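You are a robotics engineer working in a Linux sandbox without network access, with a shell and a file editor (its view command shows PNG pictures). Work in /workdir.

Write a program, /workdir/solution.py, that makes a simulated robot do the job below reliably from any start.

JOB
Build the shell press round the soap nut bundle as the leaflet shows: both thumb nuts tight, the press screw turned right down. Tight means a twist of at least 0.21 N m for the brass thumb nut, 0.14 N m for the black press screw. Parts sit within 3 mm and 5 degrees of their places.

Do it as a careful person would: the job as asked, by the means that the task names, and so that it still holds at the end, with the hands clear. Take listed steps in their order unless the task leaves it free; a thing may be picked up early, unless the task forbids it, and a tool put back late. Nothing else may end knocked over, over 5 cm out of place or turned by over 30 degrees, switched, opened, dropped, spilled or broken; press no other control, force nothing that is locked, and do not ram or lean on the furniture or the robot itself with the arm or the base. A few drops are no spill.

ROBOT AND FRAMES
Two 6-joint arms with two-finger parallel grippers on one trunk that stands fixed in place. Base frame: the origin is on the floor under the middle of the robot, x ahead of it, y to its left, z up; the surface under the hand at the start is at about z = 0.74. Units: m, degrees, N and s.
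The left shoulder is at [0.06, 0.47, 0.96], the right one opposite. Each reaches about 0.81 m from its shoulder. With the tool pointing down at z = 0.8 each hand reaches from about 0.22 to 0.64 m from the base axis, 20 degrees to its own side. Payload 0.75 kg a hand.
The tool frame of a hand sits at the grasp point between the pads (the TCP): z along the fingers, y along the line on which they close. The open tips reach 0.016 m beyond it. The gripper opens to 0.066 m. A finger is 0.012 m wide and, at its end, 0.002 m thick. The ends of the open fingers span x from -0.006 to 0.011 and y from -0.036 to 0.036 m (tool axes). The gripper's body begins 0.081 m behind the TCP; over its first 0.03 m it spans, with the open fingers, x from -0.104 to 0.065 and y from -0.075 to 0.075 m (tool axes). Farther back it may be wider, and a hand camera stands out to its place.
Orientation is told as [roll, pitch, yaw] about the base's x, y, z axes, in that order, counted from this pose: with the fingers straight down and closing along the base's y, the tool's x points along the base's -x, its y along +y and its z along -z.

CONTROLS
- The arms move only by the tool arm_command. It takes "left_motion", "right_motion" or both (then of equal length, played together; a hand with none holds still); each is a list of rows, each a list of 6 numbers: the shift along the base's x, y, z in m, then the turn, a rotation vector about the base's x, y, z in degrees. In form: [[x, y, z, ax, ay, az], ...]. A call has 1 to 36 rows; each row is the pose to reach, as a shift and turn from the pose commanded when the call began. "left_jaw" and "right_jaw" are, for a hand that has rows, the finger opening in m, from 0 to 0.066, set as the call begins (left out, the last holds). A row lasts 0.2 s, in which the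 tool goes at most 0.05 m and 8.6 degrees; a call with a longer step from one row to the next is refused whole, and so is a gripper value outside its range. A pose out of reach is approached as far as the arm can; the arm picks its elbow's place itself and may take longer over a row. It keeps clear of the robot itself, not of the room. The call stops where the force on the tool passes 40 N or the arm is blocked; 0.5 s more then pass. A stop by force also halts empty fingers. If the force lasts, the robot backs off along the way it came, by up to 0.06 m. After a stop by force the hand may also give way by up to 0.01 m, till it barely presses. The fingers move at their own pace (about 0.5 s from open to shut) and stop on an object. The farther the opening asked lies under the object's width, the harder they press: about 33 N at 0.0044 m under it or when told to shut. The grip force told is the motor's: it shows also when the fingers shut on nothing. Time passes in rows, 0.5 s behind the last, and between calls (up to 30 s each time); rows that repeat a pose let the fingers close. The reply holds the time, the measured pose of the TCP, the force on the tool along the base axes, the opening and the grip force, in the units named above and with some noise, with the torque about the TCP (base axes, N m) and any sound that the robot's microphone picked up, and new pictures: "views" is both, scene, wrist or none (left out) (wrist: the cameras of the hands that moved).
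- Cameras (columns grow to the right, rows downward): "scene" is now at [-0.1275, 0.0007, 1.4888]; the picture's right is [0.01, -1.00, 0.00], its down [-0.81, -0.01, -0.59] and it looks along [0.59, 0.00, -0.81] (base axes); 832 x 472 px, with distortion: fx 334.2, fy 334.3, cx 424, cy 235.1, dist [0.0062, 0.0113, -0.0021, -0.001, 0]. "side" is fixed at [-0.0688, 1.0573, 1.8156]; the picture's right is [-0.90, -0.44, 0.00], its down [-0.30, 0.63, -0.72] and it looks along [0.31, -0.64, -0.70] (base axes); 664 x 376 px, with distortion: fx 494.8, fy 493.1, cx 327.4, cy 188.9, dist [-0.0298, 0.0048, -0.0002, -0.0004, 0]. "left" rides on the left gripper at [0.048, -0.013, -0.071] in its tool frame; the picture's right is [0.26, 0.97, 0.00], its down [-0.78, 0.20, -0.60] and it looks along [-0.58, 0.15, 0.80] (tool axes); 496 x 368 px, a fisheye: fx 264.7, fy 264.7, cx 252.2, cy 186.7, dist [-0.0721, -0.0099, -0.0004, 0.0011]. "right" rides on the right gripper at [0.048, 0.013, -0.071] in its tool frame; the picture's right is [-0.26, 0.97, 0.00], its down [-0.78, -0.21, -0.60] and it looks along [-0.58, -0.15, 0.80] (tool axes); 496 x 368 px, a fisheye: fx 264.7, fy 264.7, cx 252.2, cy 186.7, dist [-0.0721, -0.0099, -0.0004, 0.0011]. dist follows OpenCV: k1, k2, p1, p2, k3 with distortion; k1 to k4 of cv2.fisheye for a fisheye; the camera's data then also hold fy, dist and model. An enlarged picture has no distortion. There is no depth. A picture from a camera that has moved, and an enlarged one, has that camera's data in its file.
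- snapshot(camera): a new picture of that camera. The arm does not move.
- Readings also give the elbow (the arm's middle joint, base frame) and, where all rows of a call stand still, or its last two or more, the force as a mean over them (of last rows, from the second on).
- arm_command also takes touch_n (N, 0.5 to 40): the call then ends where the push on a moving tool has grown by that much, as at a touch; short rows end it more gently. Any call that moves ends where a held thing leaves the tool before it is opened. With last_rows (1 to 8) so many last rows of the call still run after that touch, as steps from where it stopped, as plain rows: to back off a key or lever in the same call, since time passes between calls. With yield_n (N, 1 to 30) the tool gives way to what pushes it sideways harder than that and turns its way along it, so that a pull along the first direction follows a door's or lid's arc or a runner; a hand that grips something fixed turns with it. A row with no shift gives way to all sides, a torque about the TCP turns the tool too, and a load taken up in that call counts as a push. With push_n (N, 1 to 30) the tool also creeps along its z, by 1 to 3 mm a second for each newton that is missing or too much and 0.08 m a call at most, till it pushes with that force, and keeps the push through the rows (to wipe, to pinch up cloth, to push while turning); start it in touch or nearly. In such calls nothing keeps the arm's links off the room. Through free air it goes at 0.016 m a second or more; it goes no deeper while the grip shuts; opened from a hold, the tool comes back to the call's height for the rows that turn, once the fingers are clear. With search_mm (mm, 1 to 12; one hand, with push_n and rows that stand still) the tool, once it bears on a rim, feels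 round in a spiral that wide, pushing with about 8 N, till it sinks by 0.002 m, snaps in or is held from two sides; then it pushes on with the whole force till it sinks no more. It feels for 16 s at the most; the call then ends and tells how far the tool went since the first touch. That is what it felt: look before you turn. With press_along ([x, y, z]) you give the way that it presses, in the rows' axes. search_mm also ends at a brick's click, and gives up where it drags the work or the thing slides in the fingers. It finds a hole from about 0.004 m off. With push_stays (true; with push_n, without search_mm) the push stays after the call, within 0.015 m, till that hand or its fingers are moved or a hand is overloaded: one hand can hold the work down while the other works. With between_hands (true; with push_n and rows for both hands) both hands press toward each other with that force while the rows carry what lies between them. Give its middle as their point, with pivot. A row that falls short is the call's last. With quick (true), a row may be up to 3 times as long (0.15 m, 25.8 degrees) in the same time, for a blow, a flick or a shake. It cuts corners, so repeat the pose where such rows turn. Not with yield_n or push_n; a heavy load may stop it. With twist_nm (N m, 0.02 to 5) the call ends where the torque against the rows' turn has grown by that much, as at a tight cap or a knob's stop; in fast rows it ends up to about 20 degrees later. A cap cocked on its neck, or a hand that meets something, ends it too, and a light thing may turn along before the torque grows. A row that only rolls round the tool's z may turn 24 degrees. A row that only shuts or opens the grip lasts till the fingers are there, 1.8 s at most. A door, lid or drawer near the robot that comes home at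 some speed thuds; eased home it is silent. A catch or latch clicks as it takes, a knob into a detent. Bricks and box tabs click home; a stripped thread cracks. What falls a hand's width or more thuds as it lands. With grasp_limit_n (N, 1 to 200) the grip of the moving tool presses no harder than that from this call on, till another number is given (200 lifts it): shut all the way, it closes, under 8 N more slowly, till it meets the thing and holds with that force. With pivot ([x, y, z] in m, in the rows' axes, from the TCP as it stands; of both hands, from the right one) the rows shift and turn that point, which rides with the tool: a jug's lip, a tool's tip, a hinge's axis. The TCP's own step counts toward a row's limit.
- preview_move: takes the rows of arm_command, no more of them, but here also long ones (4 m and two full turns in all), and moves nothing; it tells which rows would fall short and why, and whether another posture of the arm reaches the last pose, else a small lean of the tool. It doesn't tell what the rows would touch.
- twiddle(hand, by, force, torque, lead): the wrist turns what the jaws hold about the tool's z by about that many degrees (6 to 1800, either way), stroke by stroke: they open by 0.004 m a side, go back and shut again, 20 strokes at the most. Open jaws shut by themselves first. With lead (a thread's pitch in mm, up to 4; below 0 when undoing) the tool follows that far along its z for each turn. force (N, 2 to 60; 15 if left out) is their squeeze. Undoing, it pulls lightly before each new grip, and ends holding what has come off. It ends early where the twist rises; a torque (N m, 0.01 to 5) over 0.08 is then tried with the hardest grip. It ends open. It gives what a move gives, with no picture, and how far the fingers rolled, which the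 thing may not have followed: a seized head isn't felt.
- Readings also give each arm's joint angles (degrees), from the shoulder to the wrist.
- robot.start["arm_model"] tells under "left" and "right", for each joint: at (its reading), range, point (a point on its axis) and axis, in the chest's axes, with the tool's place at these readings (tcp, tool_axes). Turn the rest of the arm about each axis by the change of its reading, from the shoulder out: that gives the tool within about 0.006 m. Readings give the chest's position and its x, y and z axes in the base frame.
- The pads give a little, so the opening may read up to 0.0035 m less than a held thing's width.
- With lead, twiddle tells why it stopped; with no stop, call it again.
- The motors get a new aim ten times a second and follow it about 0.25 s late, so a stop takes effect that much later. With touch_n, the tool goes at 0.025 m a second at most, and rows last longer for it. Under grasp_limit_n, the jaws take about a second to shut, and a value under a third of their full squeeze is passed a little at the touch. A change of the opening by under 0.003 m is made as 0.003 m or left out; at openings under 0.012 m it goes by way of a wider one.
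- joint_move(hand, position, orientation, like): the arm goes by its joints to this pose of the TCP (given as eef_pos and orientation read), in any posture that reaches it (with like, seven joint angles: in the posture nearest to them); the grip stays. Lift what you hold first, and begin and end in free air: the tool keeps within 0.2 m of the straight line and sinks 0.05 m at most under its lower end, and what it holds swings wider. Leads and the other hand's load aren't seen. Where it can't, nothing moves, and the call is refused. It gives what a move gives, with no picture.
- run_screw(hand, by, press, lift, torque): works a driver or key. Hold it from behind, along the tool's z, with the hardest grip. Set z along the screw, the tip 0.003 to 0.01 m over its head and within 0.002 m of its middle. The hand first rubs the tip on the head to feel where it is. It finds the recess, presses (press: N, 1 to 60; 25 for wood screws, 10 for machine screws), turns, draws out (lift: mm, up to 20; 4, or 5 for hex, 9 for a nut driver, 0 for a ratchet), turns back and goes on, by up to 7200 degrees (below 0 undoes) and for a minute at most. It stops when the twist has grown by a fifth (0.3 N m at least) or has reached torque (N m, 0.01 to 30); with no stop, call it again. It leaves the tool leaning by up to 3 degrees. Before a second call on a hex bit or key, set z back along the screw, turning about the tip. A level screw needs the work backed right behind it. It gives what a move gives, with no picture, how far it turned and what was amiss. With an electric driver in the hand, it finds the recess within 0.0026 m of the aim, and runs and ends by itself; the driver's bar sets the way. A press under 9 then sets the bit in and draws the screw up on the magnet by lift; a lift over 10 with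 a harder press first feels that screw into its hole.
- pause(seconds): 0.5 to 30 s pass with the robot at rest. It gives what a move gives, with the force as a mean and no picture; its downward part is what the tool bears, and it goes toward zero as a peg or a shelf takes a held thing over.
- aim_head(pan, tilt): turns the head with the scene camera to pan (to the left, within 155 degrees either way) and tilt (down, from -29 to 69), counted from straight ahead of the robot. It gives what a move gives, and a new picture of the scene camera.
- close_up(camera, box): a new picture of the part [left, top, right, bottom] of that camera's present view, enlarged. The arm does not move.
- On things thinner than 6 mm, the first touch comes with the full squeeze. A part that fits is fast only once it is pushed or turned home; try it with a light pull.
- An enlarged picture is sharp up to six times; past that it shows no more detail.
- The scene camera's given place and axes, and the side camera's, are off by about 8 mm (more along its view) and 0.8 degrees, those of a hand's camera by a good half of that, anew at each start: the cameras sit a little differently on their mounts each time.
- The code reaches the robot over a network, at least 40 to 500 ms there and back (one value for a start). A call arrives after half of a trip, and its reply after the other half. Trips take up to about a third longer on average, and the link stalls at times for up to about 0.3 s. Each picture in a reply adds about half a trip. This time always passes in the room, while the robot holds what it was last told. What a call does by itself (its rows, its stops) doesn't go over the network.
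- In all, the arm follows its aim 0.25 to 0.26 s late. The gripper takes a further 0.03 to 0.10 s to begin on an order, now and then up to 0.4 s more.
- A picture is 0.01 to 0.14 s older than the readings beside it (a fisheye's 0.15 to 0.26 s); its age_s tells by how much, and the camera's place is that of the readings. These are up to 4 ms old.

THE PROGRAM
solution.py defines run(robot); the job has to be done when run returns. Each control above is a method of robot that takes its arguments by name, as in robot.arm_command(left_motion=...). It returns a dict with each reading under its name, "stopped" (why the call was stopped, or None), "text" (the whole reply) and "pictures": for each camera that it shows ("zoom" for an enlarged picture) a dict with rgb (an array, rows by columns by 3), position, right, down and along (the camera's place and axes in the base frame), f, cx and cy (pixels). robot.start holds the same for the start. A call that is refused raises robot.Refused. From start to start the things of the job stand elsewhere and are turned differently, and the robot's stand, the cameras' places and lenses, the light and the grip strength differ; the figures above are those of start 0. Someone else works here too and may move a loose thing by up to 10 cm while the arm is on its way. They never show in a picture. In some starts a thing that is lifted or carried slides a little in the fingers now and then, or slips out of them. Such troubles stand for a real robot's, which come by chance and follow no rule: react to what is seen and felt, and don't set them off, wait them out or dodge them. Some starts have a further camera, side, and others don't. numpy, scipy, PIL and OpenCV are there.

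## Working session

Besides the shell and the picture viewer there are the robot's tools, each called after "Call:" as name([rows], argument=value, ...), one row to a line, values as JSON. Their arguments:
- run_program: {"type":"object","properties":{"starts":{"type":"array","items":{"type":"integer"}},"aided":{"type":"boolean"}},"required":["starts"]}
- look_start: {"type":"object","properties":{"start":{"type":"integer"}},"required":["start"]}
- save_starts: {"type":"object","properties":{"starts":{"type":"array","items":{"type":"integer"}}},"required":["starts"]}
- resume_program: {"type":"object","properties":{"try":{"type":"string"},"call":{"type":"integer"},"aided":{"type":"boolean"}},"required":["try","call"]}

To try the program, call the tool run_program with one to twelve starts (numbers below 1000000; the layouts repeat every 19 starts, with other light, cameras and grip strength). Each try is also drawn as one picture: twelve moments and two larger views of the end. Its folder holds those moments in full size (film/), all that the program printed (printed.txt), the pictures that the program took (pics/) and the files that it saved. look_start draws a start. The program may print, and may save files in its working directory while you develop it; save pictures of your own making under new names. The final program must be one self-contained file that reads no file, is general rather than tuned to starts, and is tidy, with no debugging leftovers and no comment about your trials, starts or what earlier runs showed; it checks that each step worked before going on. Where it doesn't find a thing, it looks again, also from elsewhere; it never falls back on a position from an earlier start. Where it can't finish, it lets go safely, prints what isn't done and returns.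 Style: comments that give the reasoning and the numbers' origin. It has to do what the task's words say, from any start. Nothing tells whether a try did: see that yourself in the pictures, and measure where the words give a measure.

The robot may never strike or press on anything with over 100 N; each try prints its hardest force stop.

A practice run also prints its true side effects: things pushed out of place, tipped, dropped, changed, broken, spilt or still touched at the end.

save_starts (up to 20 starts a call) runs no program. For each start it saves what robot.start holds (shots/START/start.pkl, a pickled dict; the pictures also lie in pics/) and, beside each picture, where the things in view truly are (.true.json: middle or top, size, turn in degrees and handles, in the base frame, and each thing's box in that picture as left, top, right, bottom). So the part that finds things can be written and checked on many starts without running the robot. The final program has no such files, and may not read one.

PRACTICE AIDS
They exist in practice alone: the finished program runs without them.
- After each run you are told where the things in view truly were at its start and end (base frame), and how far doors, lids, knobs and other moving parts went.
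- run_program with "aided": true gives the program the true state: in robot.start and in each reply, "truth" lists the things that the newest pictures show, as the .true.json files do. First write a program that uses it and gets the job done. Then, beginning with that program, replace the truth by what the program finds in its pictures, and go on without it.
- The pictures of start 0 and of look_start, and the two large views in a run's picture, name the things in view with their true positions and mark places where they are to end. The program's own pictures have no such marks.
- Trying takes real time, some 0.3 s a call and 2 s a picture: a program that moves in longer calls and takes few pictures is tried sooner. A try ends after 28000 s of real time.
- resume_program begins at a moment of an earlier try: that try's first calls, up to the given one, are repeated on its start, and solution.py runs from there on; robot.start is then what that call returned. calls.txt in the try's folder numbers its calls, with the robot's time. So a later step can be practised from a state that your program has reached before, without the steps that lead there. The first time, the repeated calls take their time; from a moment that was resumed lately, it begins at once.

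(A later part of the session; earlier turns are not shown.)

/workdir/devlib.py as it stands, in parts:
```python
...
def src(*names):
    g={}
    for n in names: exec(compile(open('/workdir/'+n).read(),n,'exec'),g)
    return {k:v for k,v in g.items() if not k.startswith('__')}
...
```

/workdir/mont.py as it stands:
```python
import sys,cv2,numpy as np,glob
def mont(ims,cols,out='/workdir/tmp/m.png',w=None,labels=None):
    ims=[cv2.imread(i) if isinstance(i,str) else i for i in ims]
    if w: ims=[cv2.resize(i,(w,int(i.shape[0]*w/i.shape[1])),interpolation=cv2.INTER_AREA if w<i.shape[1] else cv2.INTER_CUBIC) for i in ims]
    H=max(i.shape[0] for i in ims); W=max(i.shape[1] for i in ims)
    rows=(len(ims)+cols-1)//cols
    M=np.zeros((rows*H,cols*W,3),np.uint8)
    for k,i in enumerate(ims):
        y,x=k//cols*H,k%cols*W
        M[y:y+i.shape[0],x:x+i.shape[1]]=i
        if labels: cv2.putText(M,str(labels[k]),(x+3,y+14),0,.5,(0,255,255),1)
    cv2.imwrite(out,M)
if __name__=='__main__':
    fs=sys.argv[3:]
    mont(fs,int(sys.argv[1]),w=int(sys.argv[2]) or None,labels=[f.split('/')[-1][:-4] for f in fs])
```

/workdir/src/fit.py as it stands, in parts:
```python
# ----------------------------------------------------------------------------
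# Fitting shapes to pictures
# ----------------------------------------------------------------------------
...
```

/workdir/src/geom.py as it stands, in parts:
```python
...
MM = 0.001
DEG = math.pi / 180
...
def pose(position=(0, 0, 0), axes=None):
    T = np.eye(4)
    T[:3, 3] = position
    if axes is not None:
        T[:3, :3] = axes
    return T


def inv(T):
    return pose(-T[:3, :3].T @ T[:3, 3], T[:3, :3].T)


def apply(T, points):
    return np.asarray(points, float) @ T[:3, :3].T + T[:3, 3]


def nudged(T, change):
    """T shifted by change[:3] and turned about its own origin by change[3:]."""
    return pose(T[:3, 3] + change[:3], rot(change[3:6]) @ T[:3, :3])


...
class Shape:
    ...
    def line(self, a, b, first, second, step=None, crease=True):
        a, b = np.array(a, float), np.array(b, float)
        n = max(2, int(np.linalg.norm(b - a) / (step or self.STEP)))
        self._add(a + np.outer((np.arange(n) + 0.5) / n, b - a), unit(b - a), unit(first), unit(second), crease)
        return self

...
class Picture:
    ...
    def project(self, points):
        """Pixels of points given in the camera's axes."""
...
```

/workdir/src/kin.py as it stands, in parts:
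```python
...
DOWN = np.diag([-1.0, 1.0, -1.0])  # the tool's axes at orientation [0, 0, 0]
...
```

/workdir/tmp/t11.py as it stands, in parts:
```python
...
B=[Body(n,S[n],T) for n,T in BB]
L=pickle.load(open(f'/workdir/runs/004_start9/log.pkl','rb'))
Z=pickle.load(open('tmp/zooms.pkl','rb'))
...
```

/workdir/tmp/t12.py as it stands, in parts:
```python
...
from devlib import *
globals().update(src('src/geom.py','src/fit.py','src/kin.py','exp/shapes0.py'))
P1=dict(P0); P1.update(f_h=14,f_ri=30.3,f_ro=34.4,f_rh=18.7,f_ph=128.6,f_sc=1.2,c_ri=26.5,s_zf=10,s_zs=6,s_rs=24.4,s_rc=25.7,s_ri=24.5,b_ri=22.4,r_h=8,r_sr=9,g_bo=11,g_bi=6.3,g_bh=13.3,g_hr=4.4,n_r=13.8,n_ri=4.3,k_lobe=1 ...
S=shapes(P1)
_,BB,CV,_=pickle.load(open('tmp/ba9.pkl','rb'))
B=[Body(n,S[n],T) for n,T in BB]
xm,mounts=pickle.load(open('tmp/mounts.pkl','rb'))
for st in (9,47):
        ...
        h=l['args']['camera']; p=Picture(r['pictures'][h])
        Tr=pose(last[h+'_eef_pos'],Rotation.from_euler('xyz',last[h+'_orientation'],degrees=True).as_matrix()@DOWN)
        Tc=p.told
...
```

View /workdir/tmp/m.png

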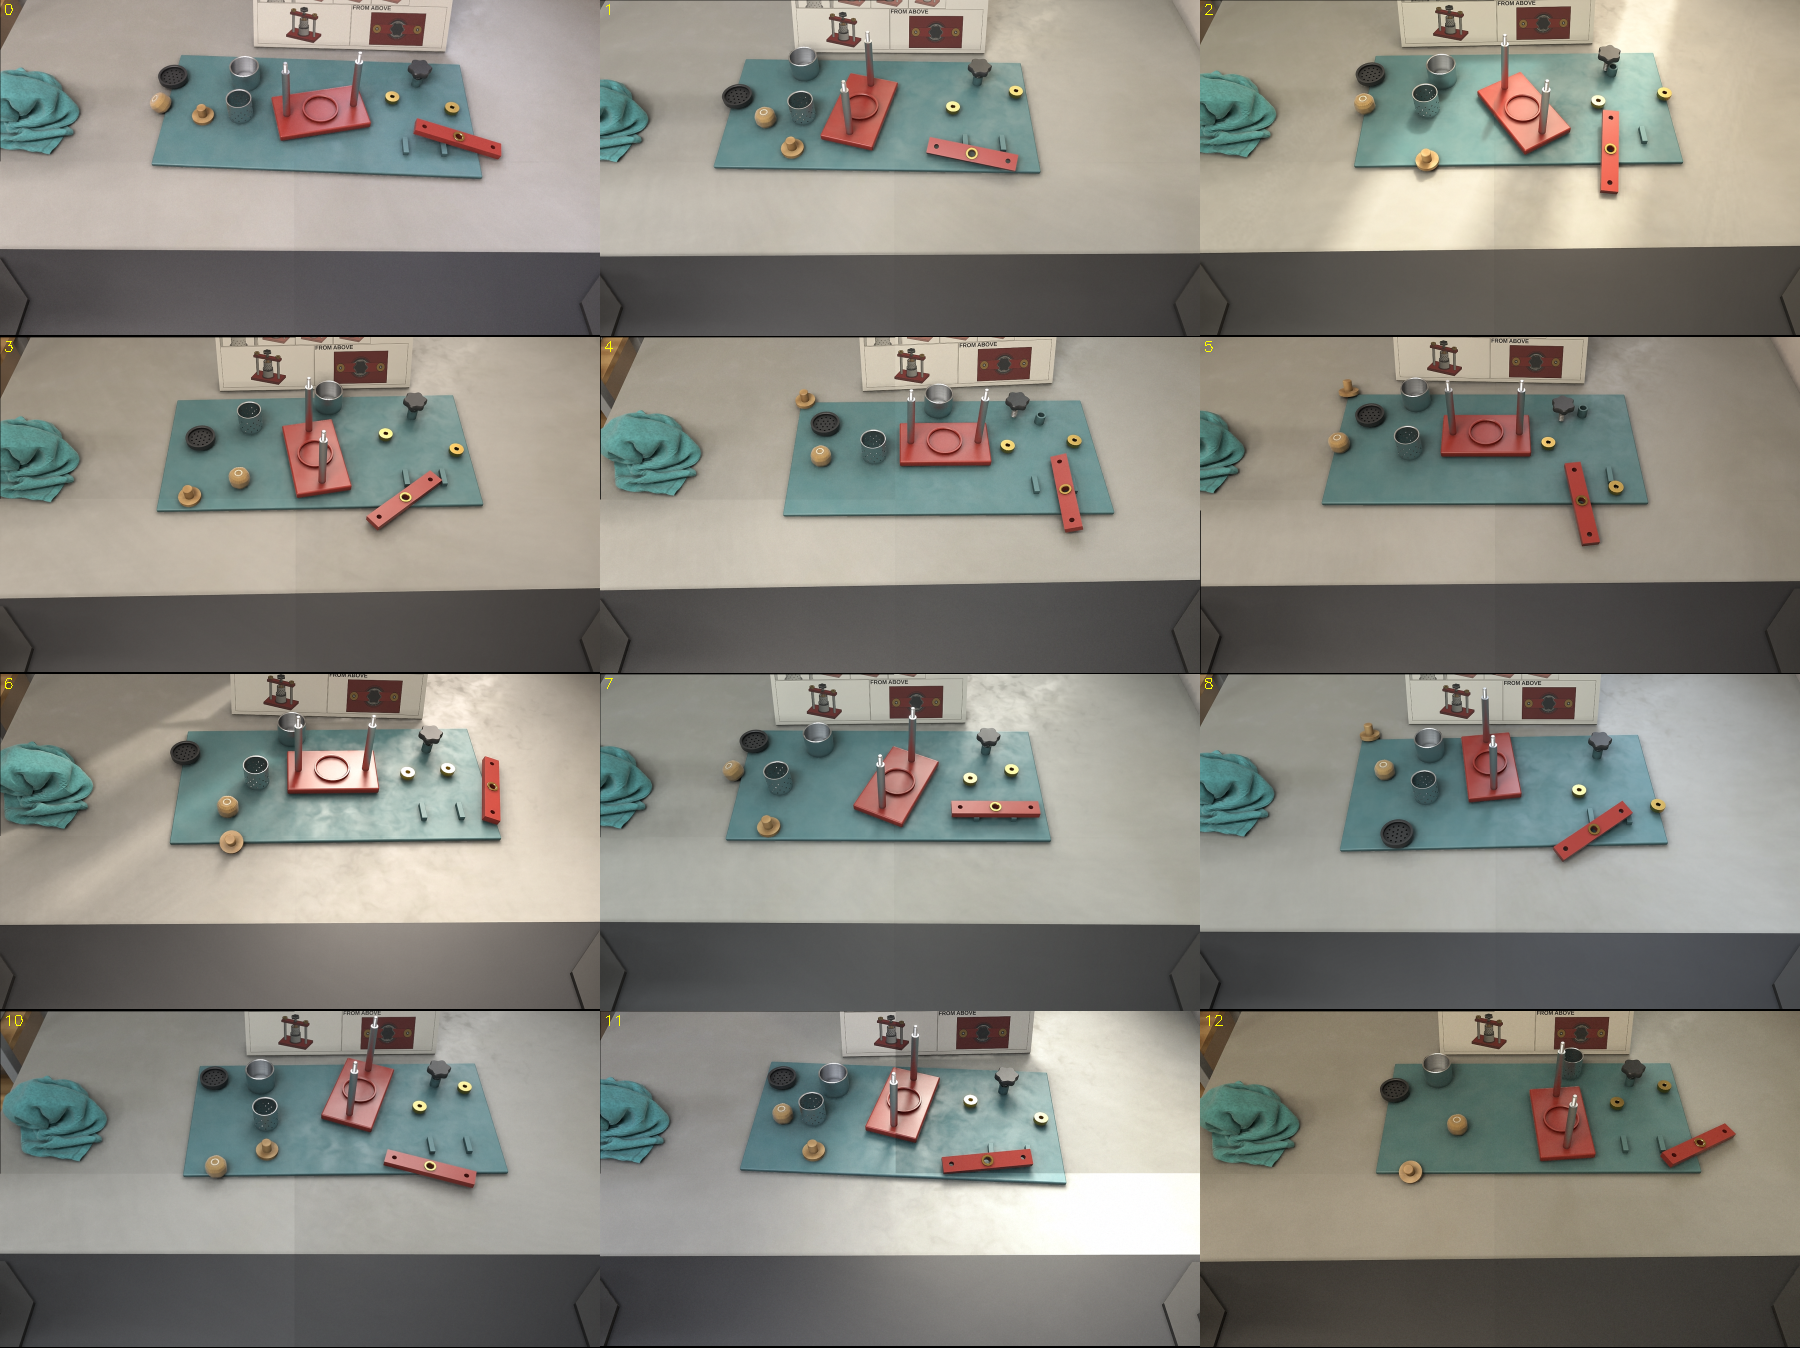

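```bash
cd /workdir && cat > tmp/t15.py <<'E'
import sys; sys.path.insert(0,'/workdir')
from devlib import *
globals().update(src('src/geom.py','src/fit.py','src/kin.py'))
L=pickle.load(open(f'/workdir/runs/004_start9/log.pkl','rb'))
_,BB,CV,_=pickle.load(open('tmp/ba9.pkl','rb'))
xm,mounts=pickle.load(open('tmp/mounts.pkl','rb'))
print([(l['args']['box'],l['reply']['pictures']['zoom']['rgb'].shape) for l in L['log'] if l['tag'] in('map','grip')])
ims=[]
boxes=[((-30,-75,-111),(30,75,-81)),((-104,-25,-135),(-30,25,-81)),((30,-5,-100),(65,30,-70)),((-30,-45,-200),(30,45,-111))]
for l in L['log']:
    r=l['reply']
    if l['tag']=='grip':
        h='right'; p=Picture(r['pictures']['zoom'])
        Tr=pose(last[h+'_eef_pos'],Rotation.from_euler('xyz',last[h+'_orientation'],degrees=True).as_matrix()@DOWN)
        Tr=nudged(Tr,np.array([2,-3,0,-1.5,1,-1.3])*np.repeat([MM,DEG],3))
        im=(255*(p.rgb[...,::-1]/255.)**.55).astype(np.uint8).copy()
        def pr(P): return p.project(apply(inv(CV[0])@Tr,np.array(P)*MM))
        for lo,hi in boxes:
            c=np.array(list(itertools.product(*zip(lo,hi)))); u=pr(c)
            for i in range(8):
                for b in (1,2,4):
                    if not i&b: cv2.line(im,tuple(map(int,u[i])),tuple(map(int,u[i|b])),(0,255,255),1,cv2.LINE_AA)
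        for s in(-1,1):
            for P in ((8.7,0,16),(-1.2,0,16),(13.9,13.2,-10),(-17.6,4.5,-30),(20,36,-45),(-25,36,-45)): cv2.circle(im,tuple(map(int,pr([P[0],s*(33+P[1]),P[2]]))),3,(0,0,255),-1)
        ims.append(im[:,130:700])
mont(ims,3)
E
python3 tmp/t15.py
```

```text
[([289, 177, 375, 262], (474, 832, 3)), ([343, 176, 431, 264], (474, 832, 3)), ([398, 176, 487, 264], (474, 832, 3)), ([462, 177, 548, 263], (474, 832, 3)), ([362, 117, 515, 269], (474, 832, 3)), ([361, 122, 511, 272], (474, 832, 3)), ([396, 153, 545, 302], (474, 832, 3)), ([401, 153, 548, 300], (474, 832, 3)), ([401, 155, 548, 302], (474, 832, 3)), ([401, 159, 547, 305], (474, 832, 3))]Traceback (most recent call last):
  File "/workdir/tmp/t15.py", line 14, in <module>
    Tr=pose(last[h+'_eef_pos'],Rotation.from_euler('xyz',last[h+'_orientation'],degrees=True).as_matrix()@DOWN)
            ^^^^
NameError: name 'last' is not defined. Did you mean: 'list'?
```

View /workdir/tmp/m.png

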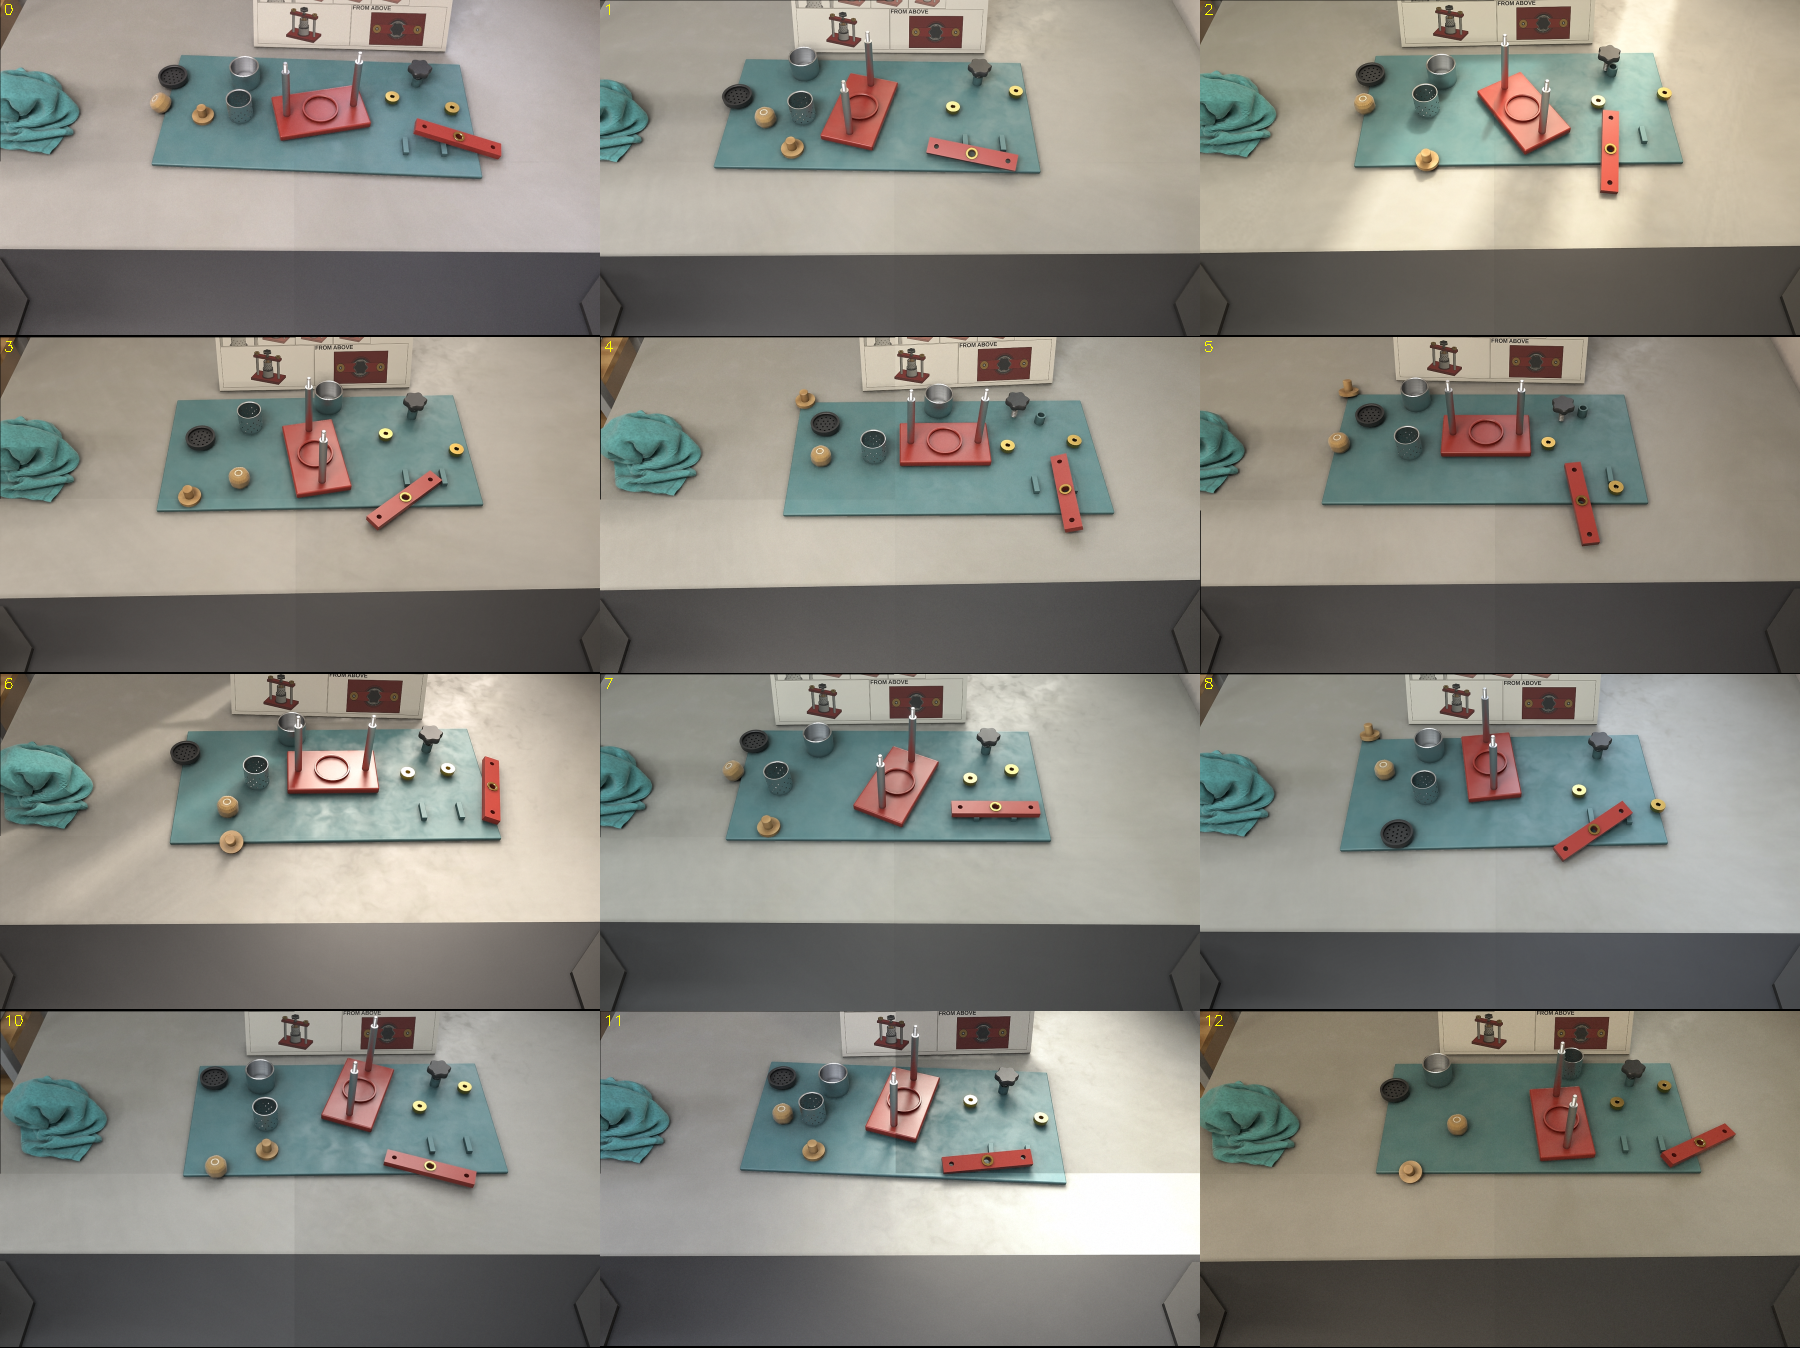

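```bash
cd /workdir && echo "    elif l['name']=='arm_command': last=r" > tmp/x && sed -i '/ims.append(im\[:,130:700\])/r tmp/x' tmp/t15.py && sed -i 's/mont(ims,3)/mont(ims,3,w=480)/' tmp/t15.py && python3 tmp/t15.py >/dev/null && echo ok
```

```text
ok
```

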